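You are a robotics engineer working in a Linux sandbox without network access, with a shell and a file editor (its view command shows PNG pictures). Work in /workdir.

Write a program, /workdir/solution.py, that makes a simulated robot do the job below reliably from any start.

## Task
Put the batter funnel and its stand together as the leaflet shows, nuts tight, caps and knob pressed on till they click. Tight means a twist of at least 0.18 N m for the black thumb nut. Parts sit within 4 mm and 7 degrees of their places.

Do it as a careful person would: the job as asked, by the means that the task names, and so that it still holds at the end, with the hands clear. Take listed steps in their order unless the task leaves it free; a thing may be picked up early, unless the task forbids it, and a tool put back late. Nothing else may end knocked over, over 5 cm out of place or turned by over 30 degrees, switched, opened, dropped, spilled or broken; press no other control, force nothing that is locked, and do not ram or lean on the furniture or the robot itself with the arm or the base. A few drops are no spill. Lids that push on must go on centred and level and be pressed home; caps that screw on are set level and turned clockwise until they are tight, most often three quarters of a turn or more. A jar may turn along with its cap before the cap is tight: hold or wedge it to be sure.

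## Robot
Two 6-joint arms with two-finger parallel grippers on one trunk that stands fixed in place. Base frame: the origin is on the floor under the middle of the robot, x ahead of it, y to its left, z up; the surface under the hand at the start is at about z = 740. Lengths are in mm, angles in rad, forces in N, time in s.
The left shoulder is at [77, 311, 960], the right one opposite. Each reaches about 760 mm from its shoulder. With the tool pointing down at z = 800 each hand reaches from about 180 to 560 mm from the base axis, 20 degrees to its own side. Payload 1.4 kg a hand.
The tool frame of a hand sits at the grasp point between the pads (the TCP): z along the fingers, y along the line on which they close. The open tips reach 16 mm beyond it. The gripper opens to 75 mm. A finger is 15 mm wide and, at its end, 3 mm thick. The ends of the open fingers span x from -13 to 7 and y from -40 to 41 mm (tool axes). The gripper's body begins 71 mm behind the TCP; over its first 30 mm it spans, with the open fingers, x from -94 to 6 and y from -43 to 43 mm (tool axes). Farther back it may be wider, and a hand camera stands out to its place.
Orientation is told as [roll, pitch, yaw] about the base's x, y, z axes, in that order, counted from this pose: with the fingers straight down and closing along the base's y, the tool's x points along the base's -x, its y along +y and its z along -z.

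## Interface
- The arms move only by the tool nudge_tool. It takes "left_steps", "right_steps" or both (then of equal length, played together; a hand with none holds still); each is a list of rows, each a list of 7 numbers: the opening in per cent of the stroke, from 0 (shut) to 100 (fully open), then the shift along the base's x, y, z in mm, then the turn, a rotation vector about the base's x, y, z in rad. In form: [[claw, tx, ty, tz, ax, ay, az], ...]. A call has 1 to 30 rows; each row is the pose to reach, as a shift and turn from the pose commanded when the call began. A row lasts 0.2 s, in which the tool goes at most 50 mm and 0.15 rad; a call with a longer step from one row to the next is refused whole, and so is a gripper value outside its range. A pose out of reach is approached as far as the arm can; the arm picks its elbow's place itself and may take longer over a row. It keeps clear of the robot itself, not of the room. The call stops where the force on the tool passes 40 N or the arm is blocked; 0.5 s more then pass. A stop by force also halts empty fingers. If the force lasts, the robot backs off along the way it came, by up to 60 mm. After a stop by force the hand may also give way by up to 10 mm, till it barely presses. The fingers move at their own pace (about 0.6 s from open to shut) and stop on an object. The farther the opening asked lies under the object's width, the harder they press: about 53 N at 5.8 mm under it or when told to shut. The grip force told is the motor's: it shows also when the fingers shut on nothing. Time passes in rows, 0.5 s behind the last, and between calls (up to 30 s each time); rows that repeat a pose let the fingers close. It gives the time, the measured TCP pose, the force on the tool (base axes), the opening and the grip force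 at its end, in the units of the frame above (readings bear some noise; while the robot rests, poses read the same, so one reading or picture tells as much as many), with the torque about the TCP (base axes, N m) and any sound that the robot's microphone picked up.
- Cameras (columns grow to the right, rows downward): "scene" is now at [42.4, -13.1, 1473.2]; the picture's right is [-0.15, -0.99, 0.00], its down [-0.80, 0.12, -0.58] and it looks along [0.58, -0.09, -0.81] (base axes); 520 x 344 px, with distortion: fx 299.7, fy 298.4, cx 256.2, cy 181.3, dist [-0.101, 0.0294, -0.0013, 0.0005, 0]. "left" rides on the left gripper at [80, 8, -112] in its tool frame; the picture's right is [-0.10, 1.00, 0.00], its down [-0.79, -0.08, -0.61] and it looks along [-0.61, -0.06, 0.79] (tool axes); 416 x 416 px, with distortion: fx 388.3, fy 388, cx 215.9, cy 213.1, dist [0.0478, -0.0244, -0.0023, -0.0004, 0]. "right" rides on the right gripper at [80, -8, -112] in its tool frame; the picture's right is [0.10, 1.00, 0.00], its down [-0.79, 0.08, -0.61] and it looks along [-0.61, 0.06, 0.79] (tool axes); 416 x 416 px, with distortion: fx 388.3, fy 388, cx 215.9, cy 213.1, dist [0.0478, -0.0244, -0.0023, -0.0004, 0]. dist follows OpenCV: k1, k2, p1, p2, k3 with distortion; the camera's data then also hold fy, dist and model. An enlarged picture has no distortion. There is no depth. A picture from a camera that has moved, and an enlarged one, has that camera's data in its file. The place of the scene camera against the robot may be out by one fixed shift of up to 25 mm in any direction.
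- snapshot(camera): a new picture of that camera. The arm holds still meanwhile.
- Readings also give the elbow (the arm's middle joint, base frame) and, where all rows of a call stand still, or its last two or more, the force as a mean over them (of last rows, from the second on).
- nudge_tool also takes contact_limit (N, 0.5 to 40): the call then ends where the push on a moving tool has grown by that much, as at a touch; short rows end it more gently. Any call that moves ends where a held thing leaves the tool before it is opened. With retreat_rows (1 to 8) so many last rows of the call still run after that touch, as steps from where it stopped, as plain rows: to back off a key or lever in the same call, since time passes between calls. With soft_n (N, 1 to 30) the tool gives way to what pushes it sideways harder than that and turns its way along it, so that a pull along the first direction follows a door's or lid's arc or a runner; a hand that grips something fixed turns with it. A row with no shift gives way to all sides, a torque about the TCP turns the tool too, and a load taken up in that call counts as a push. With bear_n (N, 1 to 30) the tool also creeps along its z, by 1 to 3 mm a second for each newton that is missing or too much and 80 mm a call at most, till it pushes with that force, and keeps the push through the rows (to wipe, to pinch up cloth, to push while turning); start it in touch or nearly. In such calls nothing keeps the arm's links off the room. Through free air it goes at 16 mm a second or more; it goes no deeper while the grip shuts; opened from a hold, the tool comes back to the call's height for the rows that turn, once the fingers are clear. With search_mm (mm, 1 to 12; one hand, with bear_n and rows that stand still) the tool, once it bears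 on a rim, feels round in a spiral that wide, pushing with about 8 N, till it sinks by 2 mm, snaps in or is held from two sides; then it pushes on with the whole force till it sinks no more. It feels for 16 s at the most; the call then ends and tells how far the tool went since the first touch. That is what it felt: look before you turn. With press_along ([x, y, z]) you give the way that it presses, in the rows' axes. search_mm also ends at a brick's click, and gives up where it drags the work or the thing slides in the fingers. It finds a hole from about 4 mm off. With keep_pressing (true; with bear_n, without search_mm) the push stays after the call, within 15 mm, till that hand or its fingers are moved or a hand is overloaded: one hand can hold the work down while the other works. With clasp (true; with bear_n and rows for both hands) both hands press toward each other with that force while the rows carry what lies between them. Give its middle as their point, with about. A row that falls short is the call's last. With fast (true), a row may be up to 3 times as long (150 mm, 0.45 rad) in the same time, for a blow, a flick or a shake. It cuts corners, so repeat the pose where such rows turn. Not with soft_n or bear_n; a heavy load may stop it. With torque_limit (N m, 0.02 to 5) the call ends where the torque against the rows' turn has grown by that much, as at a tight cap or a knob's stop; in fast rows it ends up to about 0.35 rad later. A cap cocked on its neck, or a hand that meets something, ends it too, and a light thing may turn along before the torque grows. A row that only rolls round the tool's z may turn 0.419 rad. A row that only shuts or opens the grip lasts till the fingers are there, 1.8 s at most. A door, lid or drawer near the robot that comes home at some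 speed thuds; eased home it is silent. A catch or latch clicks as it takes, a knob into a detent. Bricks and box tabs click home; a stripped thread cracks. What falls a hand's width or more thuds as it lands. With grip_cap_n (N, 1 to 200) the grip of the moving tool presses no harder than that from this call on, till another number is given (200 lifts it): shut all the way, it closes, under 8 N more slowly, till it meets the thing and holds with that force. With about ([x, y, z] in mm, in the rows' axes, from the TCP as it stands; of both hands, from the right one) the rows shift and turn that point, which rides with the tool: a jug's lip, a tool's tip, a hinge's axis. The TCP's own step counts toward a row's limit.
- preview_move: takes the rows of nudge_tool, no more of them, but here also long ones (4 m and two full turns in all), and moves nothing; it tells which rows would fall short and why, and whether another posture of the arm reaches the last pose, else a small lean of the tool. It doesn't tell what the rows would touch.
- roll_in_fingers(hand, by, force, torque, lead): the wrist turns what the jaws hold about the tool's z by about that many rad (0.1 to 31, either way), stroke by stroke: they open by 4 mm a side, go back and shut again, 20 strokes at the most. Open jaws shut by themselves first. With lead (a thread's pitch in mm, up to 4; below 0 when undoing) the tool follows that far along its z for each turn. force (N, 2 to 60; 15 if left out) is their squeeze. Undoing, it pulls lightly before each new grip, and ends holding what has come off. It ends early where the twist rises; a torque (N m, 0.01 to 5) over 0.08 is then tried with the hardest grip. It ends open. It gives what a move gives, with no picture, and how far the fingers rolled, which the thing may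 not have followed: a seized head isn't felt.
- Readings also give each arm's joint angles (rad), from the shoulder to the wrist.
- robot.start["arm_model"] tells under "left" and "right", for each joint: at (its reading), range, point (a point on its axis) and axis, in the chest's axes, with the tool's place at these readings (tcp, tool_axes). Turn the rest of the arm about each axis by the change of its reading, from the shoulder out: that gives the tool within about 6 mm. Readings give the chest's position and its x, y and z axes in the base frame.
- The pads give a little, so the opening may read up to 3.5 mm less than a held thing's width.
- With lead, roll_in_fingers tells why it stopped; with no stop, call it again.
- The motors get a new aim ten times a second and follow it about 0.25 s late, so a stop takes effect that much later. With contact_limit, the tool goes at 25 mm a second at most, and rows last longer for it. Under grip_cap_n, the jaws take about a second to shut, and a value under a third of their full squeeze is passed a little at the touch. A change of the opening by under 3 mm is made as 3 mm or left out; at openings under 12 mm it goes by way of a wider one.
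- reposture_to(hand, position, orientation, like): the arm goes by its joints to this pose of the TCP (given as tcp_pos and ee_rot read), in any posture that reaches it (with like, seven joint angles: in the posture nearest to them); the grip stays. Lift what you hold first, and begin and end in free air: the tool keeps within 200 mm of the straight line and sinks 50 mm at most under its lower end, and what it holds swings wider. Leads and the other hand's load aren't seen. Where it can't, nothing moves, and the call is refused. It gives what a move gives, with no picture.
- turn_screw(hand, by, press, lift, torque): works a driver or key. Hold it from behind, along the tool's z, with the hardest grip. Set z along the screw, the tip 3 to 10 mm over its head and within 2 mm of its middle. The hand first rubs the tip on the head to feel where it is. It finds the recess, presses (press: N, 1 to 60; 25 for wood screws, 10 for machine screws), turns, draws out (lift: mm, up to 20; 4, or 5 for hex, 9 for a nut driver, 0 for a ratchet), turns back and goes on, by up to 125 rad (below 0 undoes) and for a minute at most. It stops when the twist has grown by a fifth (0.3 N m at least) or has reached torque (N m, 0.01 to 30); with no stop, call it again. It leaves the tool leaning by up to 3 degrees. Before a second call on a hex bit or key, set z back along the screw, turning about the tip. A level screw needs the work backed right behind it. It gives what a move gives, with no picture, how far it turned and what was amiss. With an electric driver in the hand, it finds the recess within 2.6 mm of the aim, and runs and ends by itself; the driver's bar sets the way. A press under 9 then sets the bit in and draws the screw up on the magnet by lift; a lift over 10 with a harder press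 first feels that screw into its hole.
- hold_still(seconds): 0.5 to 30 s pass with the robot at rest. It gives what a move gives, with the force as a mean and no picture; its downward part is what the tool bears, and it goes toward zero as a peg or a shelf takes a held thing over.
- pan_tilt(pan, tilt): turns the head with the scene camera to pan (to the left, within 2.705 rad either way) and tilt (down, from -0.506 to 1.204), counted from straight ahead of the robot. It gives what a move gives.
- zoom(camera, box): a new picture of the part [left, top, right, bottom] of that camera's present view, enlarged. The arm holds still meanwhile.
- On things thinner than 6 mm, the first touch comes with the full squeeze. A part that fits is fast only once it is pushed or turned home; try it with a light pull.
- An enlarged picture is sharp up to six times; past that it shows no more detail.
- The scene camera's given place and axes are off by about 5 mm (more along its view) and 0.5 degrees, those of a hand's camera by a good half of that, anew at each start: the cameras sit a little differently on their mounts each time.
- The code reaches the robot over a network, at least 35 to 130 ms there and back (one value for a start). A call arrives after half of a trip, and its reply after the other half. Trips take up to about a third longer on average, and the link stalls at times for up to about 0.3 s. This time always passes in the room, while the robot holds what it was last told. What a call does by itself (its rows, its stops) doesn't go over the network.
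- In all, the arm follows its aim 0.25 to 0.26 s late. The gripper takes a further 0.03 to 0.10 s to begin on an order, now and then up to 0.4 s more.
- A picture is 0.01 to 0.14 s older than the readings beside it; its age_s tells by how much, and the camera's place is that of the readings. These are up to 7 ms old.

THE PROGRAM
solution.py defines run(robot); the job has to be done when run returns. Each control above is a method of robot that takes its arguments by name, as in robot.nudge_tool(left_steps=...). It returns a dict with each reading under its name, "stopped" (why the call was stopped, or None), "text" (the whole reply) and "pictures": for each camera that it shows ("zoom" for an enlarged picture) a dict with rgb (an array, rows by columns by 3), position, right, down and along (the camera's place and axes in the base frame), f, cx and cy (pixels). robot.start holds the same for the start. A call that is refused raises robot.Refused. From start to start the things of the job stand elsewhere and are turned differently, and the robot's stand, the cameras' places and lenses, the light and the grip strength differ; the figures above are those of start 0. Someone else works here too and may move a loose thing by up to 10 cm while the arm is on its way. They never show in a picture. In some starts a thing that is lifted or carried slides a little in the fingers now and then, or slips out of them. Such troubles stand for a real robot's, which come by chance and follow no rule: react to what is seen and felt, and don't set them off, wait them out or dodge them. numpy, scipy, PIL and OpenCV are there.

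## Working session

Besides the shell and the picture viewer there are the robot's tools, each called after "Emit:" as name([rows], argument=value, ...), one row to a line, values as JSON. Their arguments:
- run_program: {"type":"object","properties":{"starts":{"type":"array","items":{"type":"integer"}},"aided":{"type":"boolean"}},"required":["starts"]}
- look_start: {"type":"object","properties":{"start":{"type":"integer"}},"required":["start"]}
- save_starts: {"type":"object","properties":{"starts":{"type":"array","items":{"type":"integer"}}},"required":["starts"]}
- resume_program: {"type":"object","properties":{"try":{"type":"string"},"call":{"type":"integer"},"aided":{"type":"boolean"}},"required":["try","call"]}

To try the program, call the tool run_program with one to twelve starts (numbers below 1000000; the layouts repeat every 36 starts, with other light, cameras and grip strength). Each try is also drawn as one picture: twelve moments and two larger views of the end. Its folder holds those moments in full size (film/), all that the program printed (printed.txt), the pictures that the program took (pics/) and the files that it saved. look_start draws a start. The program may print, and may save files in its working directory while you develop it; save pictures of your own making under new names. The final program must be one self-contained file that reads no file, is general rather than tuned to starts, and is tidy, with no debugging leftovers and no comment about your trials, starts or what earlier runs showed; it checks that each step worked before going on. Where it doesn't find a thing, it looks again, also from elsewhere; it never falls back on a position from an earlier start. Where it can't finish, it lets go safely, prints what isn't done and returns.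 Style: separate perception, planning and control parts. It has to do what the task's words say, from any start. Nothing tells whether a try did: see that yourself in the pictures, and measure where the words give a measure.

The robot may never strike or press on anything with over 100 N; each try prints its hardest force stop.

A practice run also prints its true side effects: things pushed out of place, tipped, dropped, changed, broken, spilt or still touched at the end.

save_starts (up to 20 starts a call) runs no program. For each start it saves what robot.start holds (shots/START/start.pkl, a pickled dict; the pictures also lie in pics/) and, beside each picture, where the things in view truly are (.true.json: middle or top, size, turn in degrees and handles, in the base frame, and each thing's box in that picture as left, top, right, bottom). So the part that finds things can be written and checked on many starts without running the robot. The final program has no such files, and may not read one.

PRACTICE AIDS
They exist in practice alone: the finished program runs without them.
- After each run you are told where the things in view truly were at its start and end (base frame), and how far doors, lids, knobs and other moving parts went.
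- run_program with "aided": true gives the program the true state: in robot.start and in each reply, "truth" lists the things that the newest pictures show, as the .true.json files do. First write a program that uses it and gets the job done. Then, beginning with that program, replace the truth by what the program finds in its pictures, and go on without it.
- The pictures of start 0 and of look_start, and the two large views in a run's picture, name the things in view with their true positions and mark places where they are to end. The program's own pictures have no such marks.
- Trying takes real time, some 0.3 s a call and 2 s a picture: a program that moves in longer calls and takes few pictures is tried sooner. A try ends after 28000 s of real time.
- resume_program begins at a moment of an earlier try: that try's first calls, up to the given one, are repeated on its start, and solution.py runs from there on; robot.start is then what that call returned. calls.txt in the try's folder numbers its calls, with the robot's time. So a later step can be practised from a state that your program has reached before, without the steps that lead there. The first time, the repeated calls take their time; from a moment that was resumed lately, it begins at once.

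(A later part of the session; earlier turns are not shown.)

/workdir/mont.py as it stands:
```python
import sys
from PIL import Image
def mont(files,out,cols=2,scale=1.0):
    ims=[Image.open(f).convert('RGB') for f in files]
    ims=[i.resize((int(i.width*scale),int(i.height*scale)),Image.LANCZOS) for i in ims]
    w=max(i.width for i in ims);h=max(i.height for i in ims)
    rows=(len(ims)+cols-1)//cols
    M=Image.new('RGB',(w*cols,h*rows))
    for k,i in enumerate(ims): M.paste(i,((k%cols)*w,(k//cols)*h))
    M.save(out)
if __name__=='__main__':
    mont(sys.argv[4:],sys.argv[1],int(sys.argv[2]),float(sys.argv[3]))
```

View /workdir/pics/a.png

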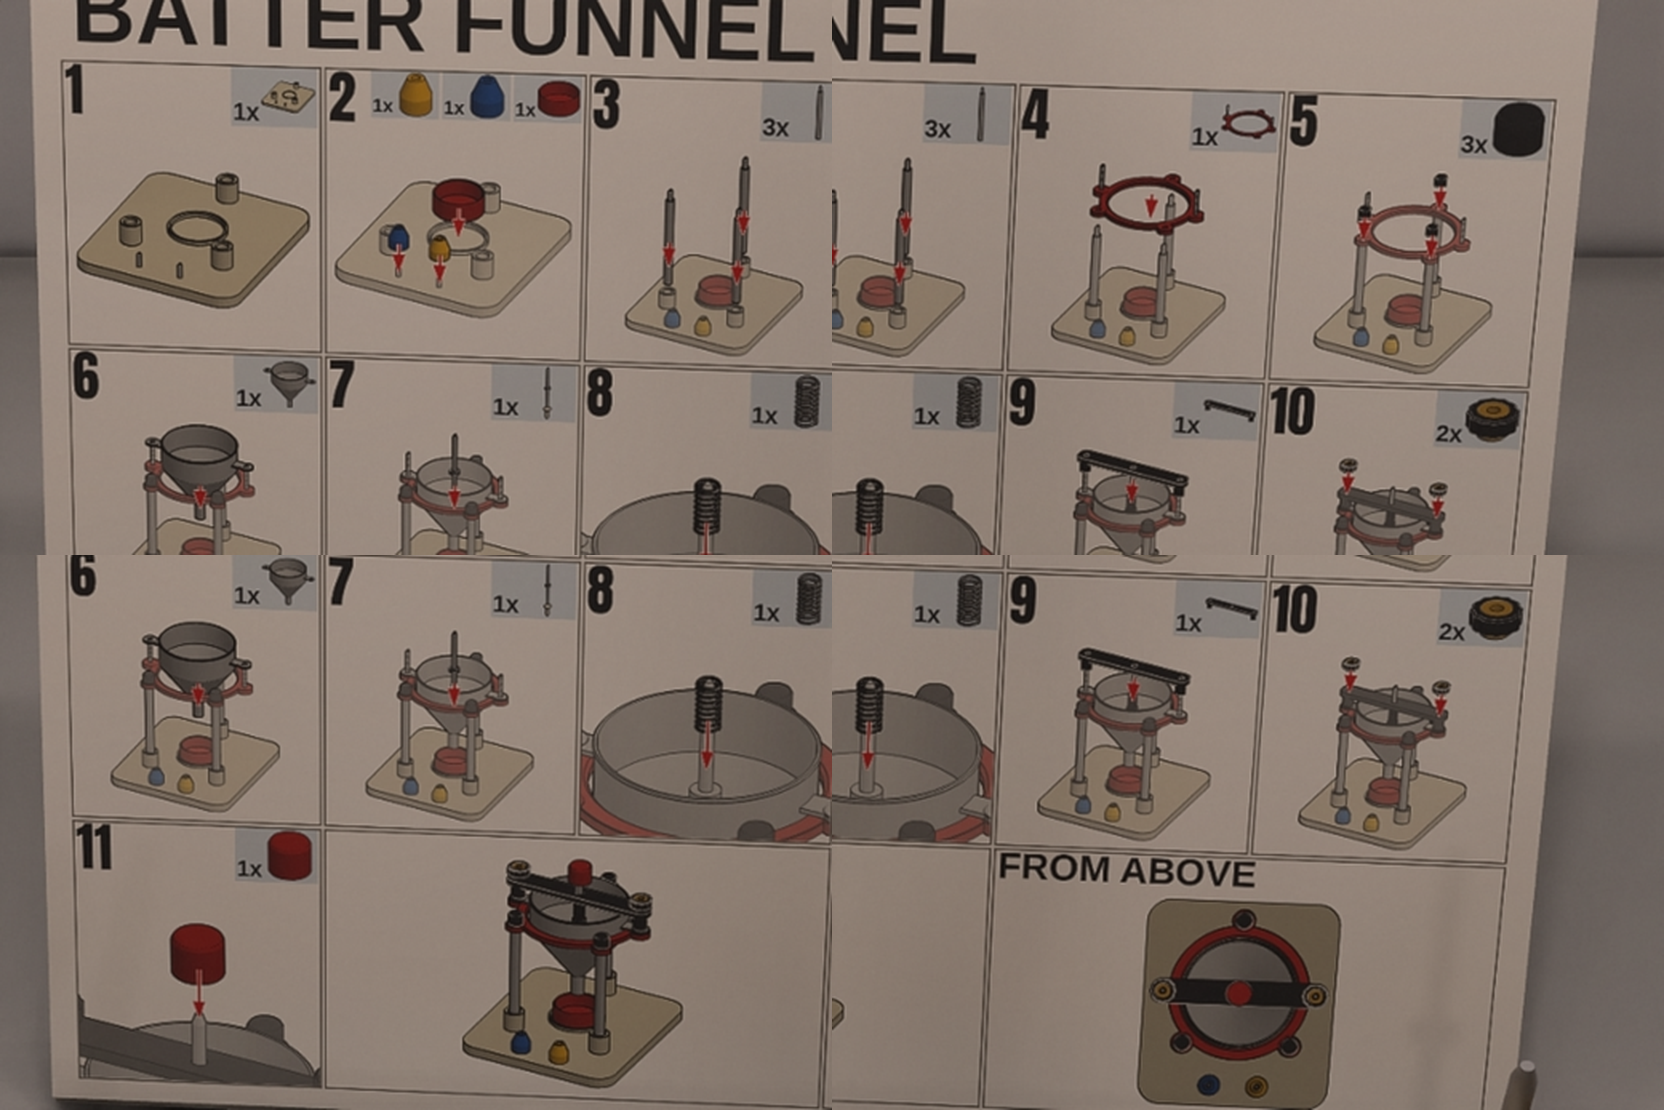

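View /workdir/pics/b.png

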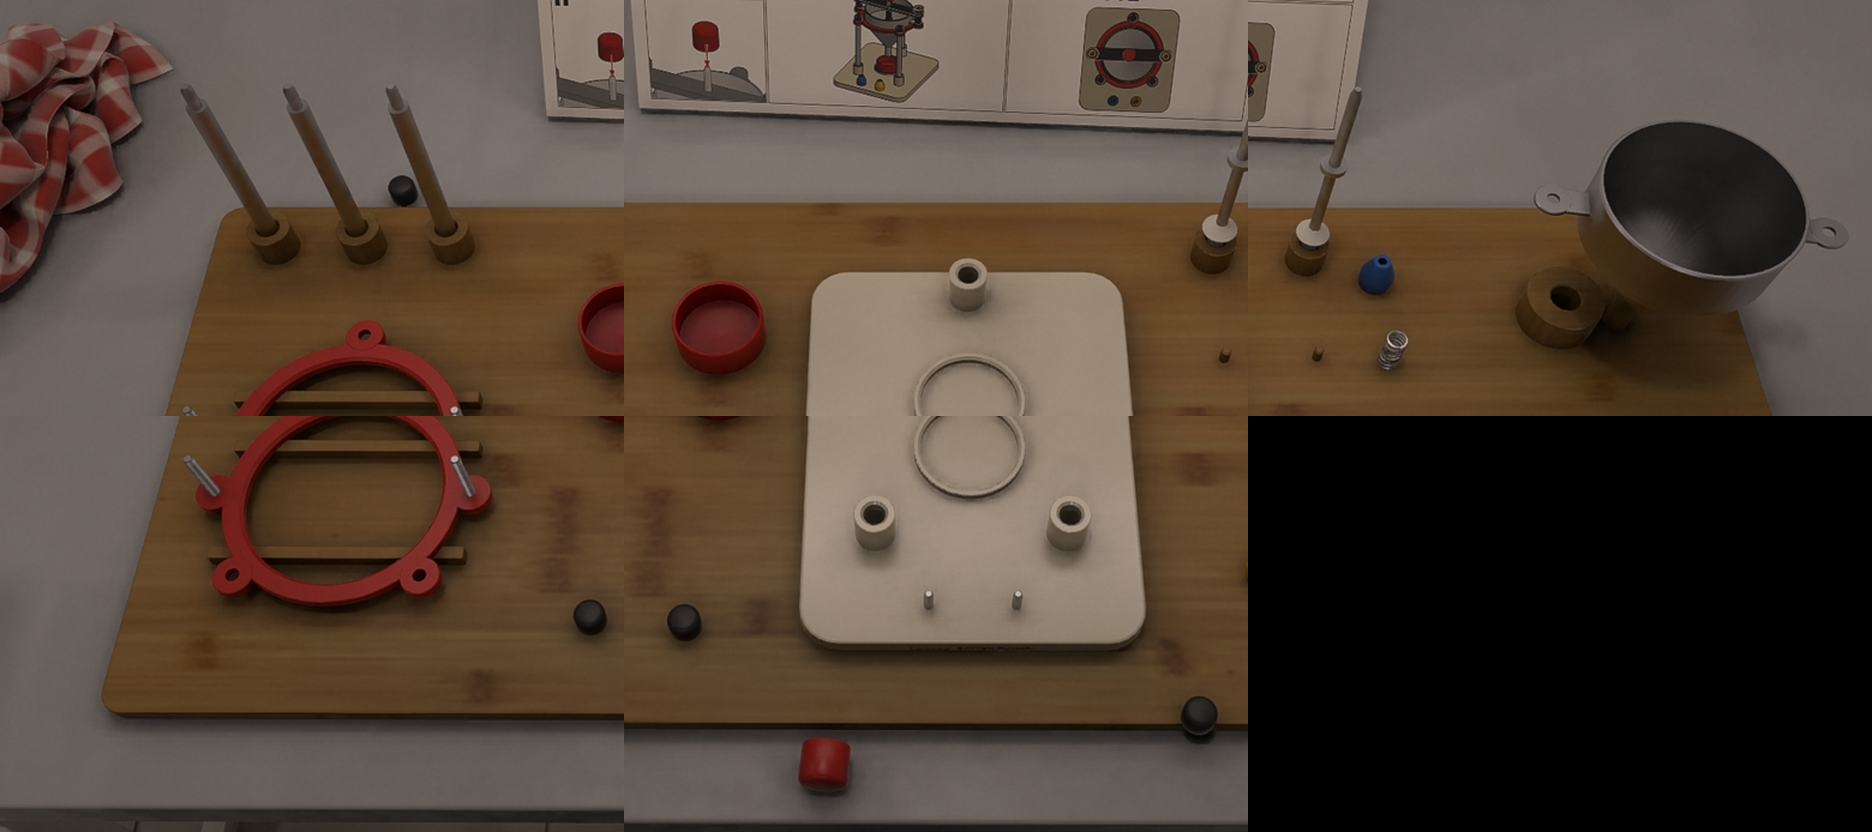

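```bash
cd /workdir; cat > stat.py <<'E'
import json,sys,glob,collections
by=collections.defaultdict(list)
for s in range(18):
    T={}
    for c in ('scene','left','right'):
        d=json.load(open(f'shots/{s}/pics/000_{c}.true.json'))
        for t in d['things']: T[(t['name'],tuple(t['centre']))]=t
    ring=[t for t in T.values() if t['name']=='carrier ring']
    for t in T.values():
        by[t['name']].append((s,[int(v) for v in t['centre']],int(t['yaw']),t['tilt']))
for k,v in by.items():
    print(k,len(v)); print('   ',' '.join(f"{s}:{c[0]},{c[1]},{c[2]}/{y}"+(f"/T{t}" if t else '') for s,c,y,t in v))
E
mv stat.py stats_truth.py; python3 stats_truth.py
```

```text
stand leg 44
    0:560,355,828/-90 0:560,297,828/-90 0:560,239,828/-90 1:560,305,828/-90 1:560,247,828/-90 1:560,189,828/-90 2:610,455,828/-90 2:610,397,828/-90 2:610,339,828/-90 3:610,347,828/-90 3:610,289,828/-90 4:560,247,828/-90 4:560,189,828/-90 5:660,297,828/-90 5:660,239,828/-90 6:560,239,828/-90 7:510,405,828/-90 7:510,347,828/-90 7:510,289,828/-90 8:510,305,828/-90 8:510,189,828/-90 9:610,247,828/-90 9:610,189,828/-90 10:660,405,828/-90 10:660,347,828/-90 10:660,289,828/-90 11:610,297,828/-90 11:610,239,828/-90 12:610,347,828/-90 12:610,289,828/-90 13:560,347,828/-90 13:560,289,828/-90 14:610,405,828/-90 14:610,347,828/-90 14:610,289,828/-90 15:510,255,828/-90 15:510,197,828/-90 15:510,139,828/-90 16:560,355,828/-90 16:560,297,828/-90 16:560,239,828/-90 17:510,405,828/-90 17:510,347,828/-90 17:510,289,828/-90
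drip cup 18
    0:490,120,763/-157 1:542,86,763/-11 2:617,256,763/-105 3:314,63,760/77/T20 4:570,113,763/-167 5:369,210,761/59/T25 6:505,140,763/-90 7:516,178,763/-159 8:488,83,763/153 9:536,67,763/176 10:364,253,760/-50/T20 11:507,147,763/-10 12:512,163,763/14 13:287,300,763/82 14:512,190,763/117 15:490,72,763/17 16:553,125,763/139 17:499,230,763/103
narrow nozzle 17
    0:533,-229,763/108 1:366,-285,763/127 2:426,-101,763/-95 3:429,214,763/-149 4:454,-247,763/129 5:386,-22,763/-10 6:320,-175,763/-90 7:433,-176,763/152 8:230,-169,763/105 9:328,-310,763/5 11:491,-222,763/-136 12:333,-139,763/85 13:362,197,763/5 14:288,103,749/-146/T113 15:190,-440,749/48/T113 16:236,-15,749/-17/T113 17:281,-162,763/-80
wide nozzle 18
    0:362,-195,763/40 1:279,-171,763/-148 2:511,-120,763/-138 3:328,-140,763/-172 4:340,-342,763/-13 5:342,-227,750/-101/T90 6:353,-221,763/-176 7:235,127,763/18 8:574,-307,749/-132/T111 9:351,-202,763/-173 10:379,-214,763/167 11:337,-171,763/-114 12:284,-377,749/-101/T111 13:278,0,763/-15 14:462,-167,763/-1 15:190,-108,749/-99/T111 16:290,-243,763/-162 17:459,-124,763/7
carrier ring 18
    0:413,280,785/-90 1:413,230,785/-90 2:463,380,785/-90 3:463,330,785/-90 4:413,230,785/-90 5:513,280,785/-90 6:413,280,785/-90 7:363,330,785/-90 8:363,230,785/-90 9:463,230,785/-90 10:513,330,785/-90 11:463,280,785/-90 12:463,330,785/-90 13:413,330,785/-90 14:463,330,785/-90 15:363,180,785/-90 16:413,280,785/-90 17:363,330,785/-90
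steel batter funnel 15
    0:503,-379,815/81 1:507,-479,815/-90 2:555,-240,815/-90 4:505,-390,815/-90 5:638,-353,815/-69 6:500,-390,815/79 7:482,-310,815/97 8:499,-439,815/-23 9:559,-479,815/-87 11:595,-381,815/-134 12:555,-290,815/-90 13:493,-332,815/-97 15:500,-452,815/-42 16:517,-400,815/-127 17:491,-325,815/-180
valve rod 17
    0:550,-185,832/-90 1:550,-235,832/-90 2:600,-85,832/-90 3:600,-135,832/-90 4:550,-235,832/-90 5:650,-185,832/-90 6:550,-185,832/-90 7:500,-135,832/-90 8:500,-235,832/-90 9:600,-235,832/-90 10:650,-135,832/-90 11:600,-185,832/-90 12:600,-135,832/-90 13:550,-135,832/-90 15:500,-285,832/-90 16:550,-185,832/-90 17:500,-135,832/-90
valve spring 16
    0:472,-229,765/-170 1:310,-279,765/-24 2:339,31,765/74 3:664,-184,746/-83/T90 4:279,-284,765/-40 5:434,-232,765/-90 6:261,-419,746/-94/T90 7:564,-125,746/-91/T90 8:233,-112,765/-20 9:609,62,765/122 10:422,-107,765/169 11:356,-229,765/-94 12:620,-172,765/-12 14:405,-158,765/-179 15:196,-222,746/71/T90 17:339,-226,765/143
valve bridge 18
    0:390,-340,765/-90 1:398,-456,760/88/T5 2:440,-240,765/-90 3:440,-290,765/-90 4:390,-390,765/-90 5:466,-417,760/104/T5 6:390,-340,765/-90 7:340,-290,765/-90 8:263,-437,760/-173/T5 9:437,-477,760/93/T5 10:490,-290,765/-90 11:440,-340,765/-90 12:399,-388,760/90/T5 13:390,-290,765/-90 14:440,-290,765/-90 15:340,-440,765/-90 16:390,-340,765/-90 17:327,-369,760/102/T5
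leg cap 53
    0:613,283,747/-24 0:278,-149,759/98 0:330,128,759/-122 1:241,-99,747/104/T180 1:231,122,749/108/T90 1:475,76,759/70 2:338,314,759/26 2:479,265,759/-17 2:328,371,759/28 3:639,191,759/12 3:331,306,759/-75 3:338,-76,759/-148 4:282,30,759/177 4:249,189,747/61/T180 4:262,-125,749/-97/T86 5:602,119,759/118 5:379,49,759/-168 5:533,-193,759/175 6:261,42,749/88/T90 6:239,209,747/-157/T180 6:593,122,759/-62 7:418,175,759/-36 7:472,296,759/8 7:558,430,749/-89/T90 8:233,115,759/173 8:233,-50,759/-65 8:438,-221,759/-1 9:478,117,759/-105 9:357,147,759/65 9:339,-17,759/-25 10:407,164,759/-2 10:605,198,759/179 10:473,180,759/135 11:298,-9,747/-8/T180 11:444,129,759/-5 11:607,149,759/76 12:335,-80,759/158 12:328,25,759/6 12:404,212,759/87 13:265,145,747/-96 13:580,193,759/-110 13:282,40,759/117 14:360,205,759/44 14:313,209,747/78 14:336,305,759/30 15:243,-76,759/83 15:248,145,759/-39 16:608,242,749/93/T90 16:283,-174,759/-122 16:263,10,749/-112/T86 17:381,189,759/139 17:228,-25,759/108 17:257,288,759/180
black thumb nut 34
    0:320,-300,759/-90 0:323,-413,759/-42 1:320,-350,759/-90 1:336,-481,759/104 2:370,-200,759/-90 2:486,-372,753/0/T90 3:370,-250,759/-90 3:394,-336,759/-136 4:287,-347,759/-117 4:304,-439,759/-23 5:420,-300,759/-90 5:385,-365,759/57 6:320,-300,759/-90 6:282,-384,759/9 7:270,-250,759/-90 7:266,-392,759/42 8:250,-355,759/-149 8:333,-508,759/-28 9:370,-350,759/-90 9:349,-445,759/79 10:420,-250,759/-90 10:384,-301,759/-11 11:370,-300,759/-90 11:335,-436,759/-42 12:394,-269,759/-93 13:301,-385,759/-106 14:370,-250,759/-90 14:365,-402,759/39 15:285,-402,759/-84 15:291,-558,759/-64 16:320,-300,759/-90 16:328,-411,759/127 17:270,-250,759/-90 17:239,-380,759/-65
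valve knob 13
    3:408,-171,763/-109 4:252,-208,753/120/T90 5:607,-185,763/-110 6:279,-128,763/-19 8:297,-299,763/-158 9:467,-316,763/-77 10:376,-30,763/-148 11:401,-177,763/118 12:334,105,763/-118 13:464,-175,763/163 14:298,65,753/-101/T90 15:454,-304,763/133 16:346,-214,763/140
enamel foot plate 6
    3:473,20,771/-90 6:422,-30,771/-90 10:522,20,771/-90 12:473,20,771/-90 13:422,20,771/-90 14:472,20,771/-90
bamboo parts board 1
    13:435,20,758/-90
```

```bash
mkdir -p /workdir/dev && cd /workdir
cat > dev/kin.py <<'E'
import numpy as np
from scipy.spatial.transform import Rotation as Rot
def rot(v): return Rot.from_rotvec(np.asarray(v,float)).as_matrix()
def rotvec(R): return Rot.from_matrix(R).as_rotvec()
R0=np.diag([-1.,1.,-1.])
def from_rpy(r): return Rot.from_euler('xyz',r).as_matrix()@R0
def pose(R,p):
    T=np.eye(4);T[:3,:3]=R;T[:3,3]=p;return T
IDX=[0,1,3,4,5,6]
class Chain:
    def __init__(s,start,side):
        m=start['arm_model'][side]
        c=np.array(start['chest position'])
        s.q0=np.array(m['at'])[IDX]; s.lim=np.array(m['range'])[IDX]
        s.pt=np.array(m['point'])[IDX]+c; s.ax=np.array(m['axis'])[IDX]; s.ax/=np.linalg.norm(s.ax,axis=1)[:,None]
        U,_,V=np.linalg.svd(np.array(m['tool_axes']).T)
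        s.T0=pose(U@V,np.array(m['tcp'])+c)
    def fk(s,q,full=False):
        T=np.eye(4);P=[];A=[]
        for i in range(6):
            P.append(T[:3,:3]@s.pt[i]+T[:3,3]);A.append(T[:3,:3]@s.ax[i])
            R=rot(s.ax[i]*(q[i]-s.q0[i]));T=T@pose(R,s.pt[i]-R@s.pt[i])
        T=T@s.T0
        return (T,np.array(P),np.array(A)) if full else T
    def jac(s,q):
        T,P,A=s.fk(q,True)
        return T,np.vstack([np.cross(A,T[:3,3]-P).T,A.T])
    def ik(s,G,q,clip=True):
        q=np.array(q,float)
        for _ in range(40):
            T,J=s.jac(q)
            e=np.r_[G[:3,3]-T[:3,3],200*rotvec(G[:3,:3]@T[:3,:3].T)]
            J[3:]*=200
            if np.linalg.norm(e)<1e-3:break
            d=np.linalg.solve(J.T@J+4*np.eye(6),J.T@e)
            q=q+d*min(1,0.4/max(np.abs(d).max(),1e-9))
            if clip:q=np.clip(q,s.lim[:,0],s.lim[:,1])
        return q,np.linalg.norm(e)
def tool_R(yaw,pitch):
    # pitch>0: fingers point forward (along heading yaw)
    return rot([0,0,yaw])@rot([0,-pitch,0])@R0
def read_pose(r,side): return pose(from_rpy(r[side+'_ee_rot']),r[side+'_tcp_pos'])
def read_q(r,side): return np.array(r[side+'_joint angles'])[IDX]
E
cat > dev/t1.py <<'E'
import pickle,numpy as np
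from kin import *
np.set_printoptions(precision=3,suppress=True,linewidth=160)
for n in (0,1,5):
  s=pickle.load(open(f'../shots/{n}/start.pkl','rb'))
  for side in ('left','right'):
    c=Chain(s,side)
    T,P,A=c.fk(np.array([0,0,np.pi/2,np.pi/2,np.pi/2,0]),True)
    print(side,T[:3,3],T[:3,:3].ravel()); 
    if n==0: print(P);print(A)
c=Chain(s,'right')
for z in (760,850,920,965,1020,1080):
    out=[]
    for pitch in (-45,-20,0,15,30,45,60,75,90):
        ok=[]
        q=np.array([0,.5,1.5,1,1.57,0])
        for r in range(100,800,10):
            qq,e=c.ik(pose(tool_R(0,np.radians(pitch)),[60+r,-300,z]),q)
            if e<.1: ok.append(r)
        out.append(f'{pitch}:{ok[0]}-{ok[-1]}' if ok else f'{pitch}:-')
    print(z,' '.join(out))
E
cd dev; python3 t1.py
```

```text
left [ 280.979  300.096 1043.818] [-1. -0.  0. -0.  1. -0. -0. -0. -1.]
[[  60.     300.1    919.2  ]
 [  79.949  300.068  960.1  ]
 [  80.001  300.115 1224.094]
 [ 324.959  300.025 1284.106]
 [ 364.453  300.098 1210.105]
 [ 324.949  300.11  1174.802]]
[[ 0.  0. -1.]
 [ 0.  1.  0.]
 [ 0.  1.  0.]
 [ 0.  1. -0.]
 [ 1. -0.  0.]
 [-0.  0.  1.]]
right [ 281.043 -299.958 1043.782] [-1.  0.  0.  0.  1. -0. -0. -0. -1.]
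[[  60.    -299.9    919.2  ]
 [  80.032 -299.852  960.1  ]
 [  79.974 -299.861 1224.118]
 [ 324.976 -299.821 1284.124]
 [ 364.553 -299.898 1210.115]
 [ 325.05  -299.872 1174.82 ]]
[[ 0.  0.  1.]
 [ 0.  1.  0.]
 [ 0.  1. -0.]
 [ 0.  1.  0.]
 [-1.  0. -0.]
 [ 0. -0. -1.]]
left [ 280.962  300.105 1043.696] [-1.  0. -0.  0.  1. -0.  0. -0. -1.]
right [ 280.893 -299.896 1043.627] [-1.  0. -0.  0.  1.  0.  0.  0. -1.]
left [ 281.032  300.136 1043.999] [-1.  0.  0.  0.  1. -0. -0. -0. -1.]
right [ 281.046 -299.852 1043.96 ] [-1. -0. -0. -0.  1.  0.  0.  0. -1.]
760 -45:100-280 -20:100-400 0:100-490 15:120-550 30:190-610 45:250-670 60:320-720 75:460-740 90:580-750
850 -45:100-230 -20:100-370 0:100-470 15:100-530 30:100-600 45:140-660 60:280-720 75:340-750 90:530-770
920 -45:100-140 -20:100-310 0:100-440 15:100-510 30:100-580 45:100-640 60:170-700 75:300-750 90:430-770
965 -45:- -20:100-220 0:100-400 15:100-490 30:100-560 45:100-630 60:150-690 75:210-740 90:330-770
1020 -45:- -20:- 0:140-310 15:100-440 30:100-520 45:100-600 60:100-670 75:180-730 90:240-760
1080 -45:- -20:- 0:- 15:180-350 30:100-480 45:100-560 60:100-640 75:110-700 90:200-740
```

```bash
cd /workdir; python3 mont.py pics/a.png 3 1.15 shots/{2,3,5,8,10,13,15,16,17}/pics/000_scene.png
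```

```text
(no output)
```

View /workdir/pics/a.png

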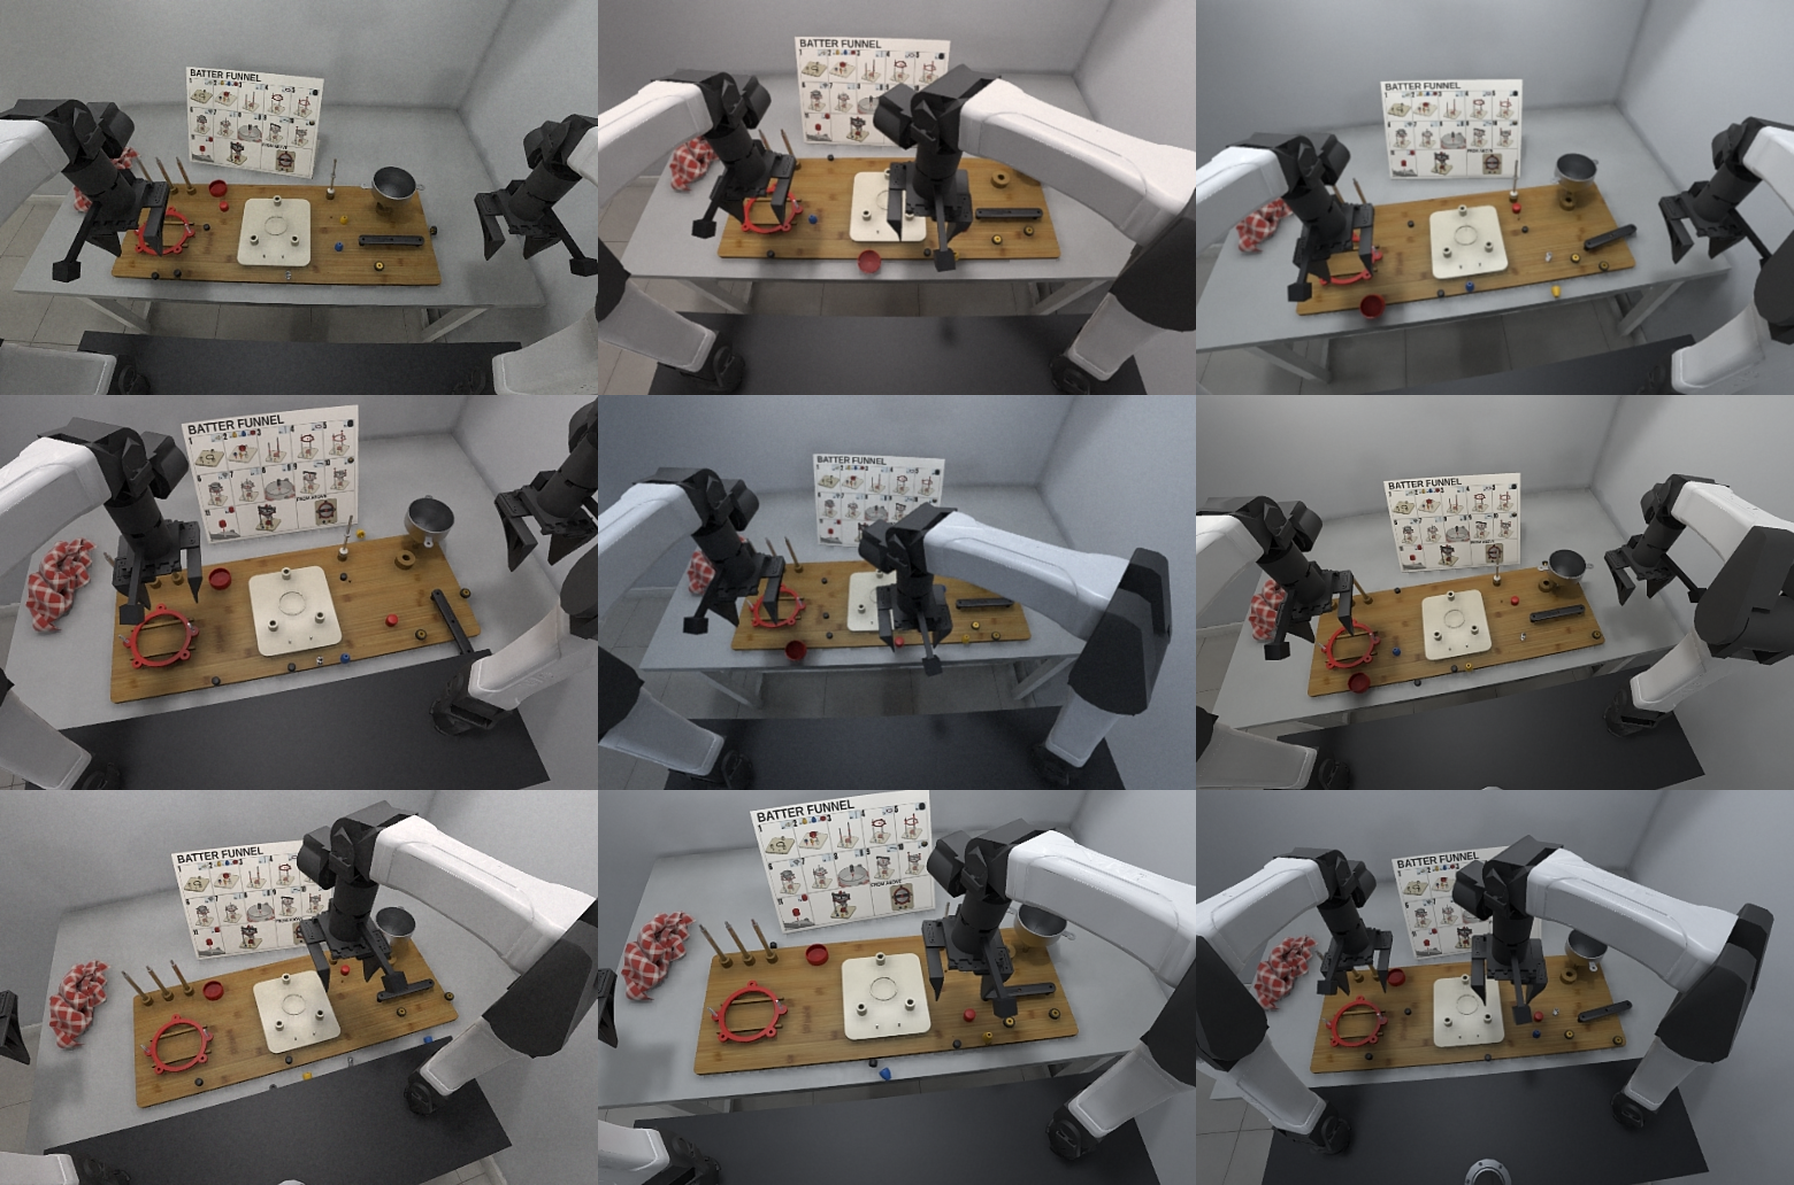

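```bash
cd /workdir; cat > dev/probe_common.py <<'E'
import numpy as np, pickle, time
from kin import *
class Log:
    def __init__(s,robot):
        s.r=robot; s.last=robot.start; s.log=[('start',{},None,robot.start)]
        s.cmd={k:read_pose(robot.start,k) for k in('left','right')}
        s.grip={'left':100,'right':100}
        s.ch={k:Chain(robot.start,k) for k in s.cmd} if 'arm_model' in robot.start else None
    def call(s,name,tag=None,**k):
        t=time.time()
        r=getattr(s.r,name)(**k)
        r['real']=time.time()-t; r['tag']=tag
        if 'left_tcp_pos' in r: s.last=r
        s.log.append((name,k,{a:b.copy() for a,b in s.cmd.items()},r))
        return r
    def rows(s,side,G,grip=None,step=40,hold=0):
        C=s.cmd[side]; d=G[:3,3]-C[:3,3]; w=rotvec(G[:3,:3]@C[:3,:3].T)
        n=max(1,int(np.ceil(max(np.linalg.norm(d)/step,np.linalg.norm(w)/0.13))))
        if grip is not None: s.grip[side]=grip
        return [[s.grip[side],*(d*min(1,(i+1)/n)),*(w*min(1,(i+1)/n))] for i in range(n+hold)]
    def move(s,side,G,grip=None,step=40,hold=0,tag=None,**k):
        rows=s.rows(side,G,grip,step,hold); s.cmd[side]=G.copy()
        r=s.call('nudge_tool',tag=tag,**{side+'_steps':[[float(v) for v in x] for x in rows]},**k)
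        if r['stopped']: print('STOP',r['stopped'])
        return r
    def shift(s,side,d,**k):
        G=s.cmd[side].copy();G[:3,3]+=d
        return s.move(side,G,**k)
    def save(s,f='log.pkl'):
        pickle.dump(s.log,open(f,'wb'))
E
cat > solution.py <<'E'
import sys,os
sys.path.insert(0,'/workdir/dev')
from probe_common import *
def run(robot):
    print(os.getcwd())
    L=Log(robot)
    rad=np.radians
    ring=[t for t in robot.start['truth'] if t['name']=='carrier ring'][0]['centre']
    P=np.array([ring[0]+10,ring[1]-310,766.])
    park={'left':pose(tool_R(0.6,0.3),[280,500,1030]),'right':pose(tool_R(-0.6,0.3),[280,-520,1030])}
    for k in park: L.move(k,park[k])
    L.call('pan_tilt',pan=0.0,tilt=1.0)
    L.call('snapshot',camera='scene')
    for side,sg in(('right',1),('left',-1)):
        rng=np.random.default_rng(1)
        n=0
        while n<14:
            yaw=sg*rng.uniform(-0.4,1.3);pitch=rng.uniform(-0.2,0.55);roll=rng.uniform(-.3,.3)
            R=tool_R(yaw,pitch)@rot([roll,0,0])
            dist=rng.uniform(260,380)
            look=R@np.array([-0.45,0,0.89])
            cam=P-look*dist
            G=pose(R,cam-R@np.array([80,0,-112]))
            q,e=L.ch[side].ik(G,read_q(L.last,side))
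            if e>.1 or G[2,3]<850 or G[0,3]<200 or (np.abs(q-L.ch[side].lim.T)<.05).any(): continue
            n+=1
            L.move(side,G,hold=2)
            L.call('snapshot',camera=side)
        G=pose(tool_R(sg*0.4,0.4),P+[-30,-sg*60,130])
        L.move(side,G,hold=2)
        for ax in range(3):
            for st in [1.5]*6+[-1.5]*12+[1.5]*6:
                L.shift(side,np.eye(3)[ax]*st,tag='step')
        L.call('hold_still',seconds=3)
        L.call('hold_still',seconds=3)
        L.shift(side,[0,0,100])
        L.move(side,park[side])
    L.save()
    for n in('nudge_tool','snapshot'): print(n,np.mean([r['real'] for m,k,c,r in L.log if m==n]))
E
```

```text
(no output)
```

Emit:
run_program(starts=[0,1], aided=true)

```text
start 0: the program ran to its end; ended at 221 s after 214 calls; force stops 0; side effects: none; picture: runs/005_start0/film.png
truly, at the start (base frame, mm): stand leg middle [560.0, 355.0, 828.0], turned -90.0 degrees; stand leg middle [560.0, 297.0, 828.0], turned -90.0 degrees; stand leg middle [560.0, 239.0, 828.0], turned -90.0 degrees; drip cup middle [490.0, 120.0, 763.0], turned -157.0 degrees; narrow nozzle middle [533.0, -229.0, 763.0], turned 108.0 degrees; wide nozzle middle [362.0, -195.0, 763.0], turned 40.0 degrees; carrier ring middle [413.0, 280.0, 785.0], turned -90.0 degrees; steel batter funnel middle [503.0, -379.0, 815.0], turned 81.0 degrees; valve rod middle [550.0, -185.0, 832.0], turned -90.0 degrees; valve spring middle [472.0, -229.0, 765.0], turned -170.0 degrees; valve bridge middle [390.0, -340.0, 765.0], turned -90.0 degrees; leg cap middle [613.0, 283.0, 747.0], turned -24.0 degrees; leg cap middle [278.0, -149.0, 759.0], turned 98.0 degrees; leg cap middle [330.0, 128.0, 759.0], turned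 -122.0 degrees; black thumb nut middle [320.0, -300.0, 759.0], turned -90.0 degrees; black thumb nut middle [323.0, -413.0, 759.0], turned -42.0 degrees
truly, at the end (base frame, mm): stand leg middle [560.0, 355.0, 828.0], turned -90.0 degrees; stand leg middle [560.0, 297.0, 828.0], turned -90.0 degrees; stand leg middle [560.0, 239.0, 828.0], turned -90.0 degrees; drip cup middle [490.0, 120.0, 763.0], turned -157.0 degrees; narrow nozzle middle [533.0, -229.0, 763.0], turned 108.0 degrees; wide nozzle middle [362.0, -195.0, 763.0], turned 40.0 degrees; carrier ring middle [413.0, 280.0, 785.0], turned -90.0 degrees; steel batter funnel middle [503.0, -379.0, 815.0], turned 81.0 degrees; valve rod middle [550.0, -185.0, 832.0], turned -90.0 degrees; valve spring middle [472.0, -229.0, 765.0], turned -170.0 degrees; valve bridge middle [390.0, -340.0, 765.0], turned -90.0 degrees; leg cap middle [613.0, 283.0, 747.0], turned -24.0 degrees; leg cap middle [278.0, -149.0, 759.0], turned 98.0 degrees; leg cap middle [330.0, 128.0, 759.0], turned -122.0 degrees; black thumb nut middle [320.0, -300.0, 759.0], turned -90.0 degrees; black thumb nut middle [323.0, -413.0, 759.0], turned -42.0 degrees
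/workdir/runs/005_start0
nudge_tool 0.8220205903053284
snapshot 0.5020325841574833

start 1: the program ran to its end; ended at 216 s after 214 calls; force stops 0; side effects: none; picture: runs/005_start1/film.png
truly, at the start (base frame, mm): stand leg middle [560.0, 305.0, 828.0], turned -90.0 degrees; stand leg middle [560.0, 247.0, 828.0], turned -90.0 degrees; stand leg middle [560.0, 189.0, 828.0], turned -90.0 degrees; drip cup middle [542.0, 86.0, 763.0], turned -11.0 degrees; narrow nozzle middle [366.0, -285.0, 763.0], turned 127.0 degrees; wide nozzle middle [279.0, -171.0, 763.0], turned -148.0 degrees; carrier ring middle [413.0, 230.0, 785.0], turned -90.0 degrees; steel batter funnel middle [507.0, -479.0, 815.0], turned -90.0 degrees; valve rod middle [550.0, -235.0, 832.0], turned -90.0 degrees; valve spring middle [310.0, -279.0, 765.0], turned -24.0 degrees; valve bridge middle [398.0, -456.0, 760.0], turned 88.0 degrees; leg cap middle [241.0, -99.0, 747.0], turned 104.0 degrees; leg cap middle [231.0, 122.0, 749.0], turned 108.0 degrees; leg cap middle [475.0, 76.0, 759.0], turned 70.0 degrees; black thumb nut middle [320.0, -350.0, 759.0], turned -90.0 degrees; black thumb nut middle [336.0, -481.0, 759.0], turned 104.0 degrees
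truly, at the end (base frame, mm): stand leg middle [560.0, 305.0, 828.0], turned -90.0 degrees; stand leg middle [560.0, 247.0, 828.0], turned -90.0 degrees; stand leg middle [560.0, 189.0, 828.0], turned -90.0 degrees; drip cup middle [542.0, 86.0, 763.0], turned -11.0 degrees; narrow nozzle middle [366.0, -285.0, 763.0], turned 127.0 degrees; wide nozzle middle [279.0, -171.0, 763.0], turned -148.0 degrees; carrier ring middle [413.0, 230.0, 785.0], turned -90.0 degrees; steel batter funnel middle [507.0, -479.0, 815.0], turned -90.0 degrees; valve rod middle [550.0, -235.0, 832.0], turned -90.0 degrees; valve spring middle [310.0, -279.0, 765.0], turned -24.0 degrees; valve bridge middle [398.0, -456.0, 760.0], turned 88.0 degrees; leg cap middle [241.0, -99.0, 747.0], turned 104.0 degrees; leg cap middle [231.0, 122.0, 749.0], turned 108.0 degrees; leg cap middle [475.0, 76.0, 759.0], turned 70.0 degrees; black thumb nut middle [320.0, -350.0, 759.0], turned -90.0 degrees; black thumb nut middle [336.0, -481.0, 759.0], turned 104.0 degrees
/workdir/runs/005_start1
nudge_tool 0.8004121740659078
snapshot 0.4917588809440876
```

```bash
ls /workdir/runs
```

```text
002_start1
003_start0
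004_start0
005_start0
005_start1
```

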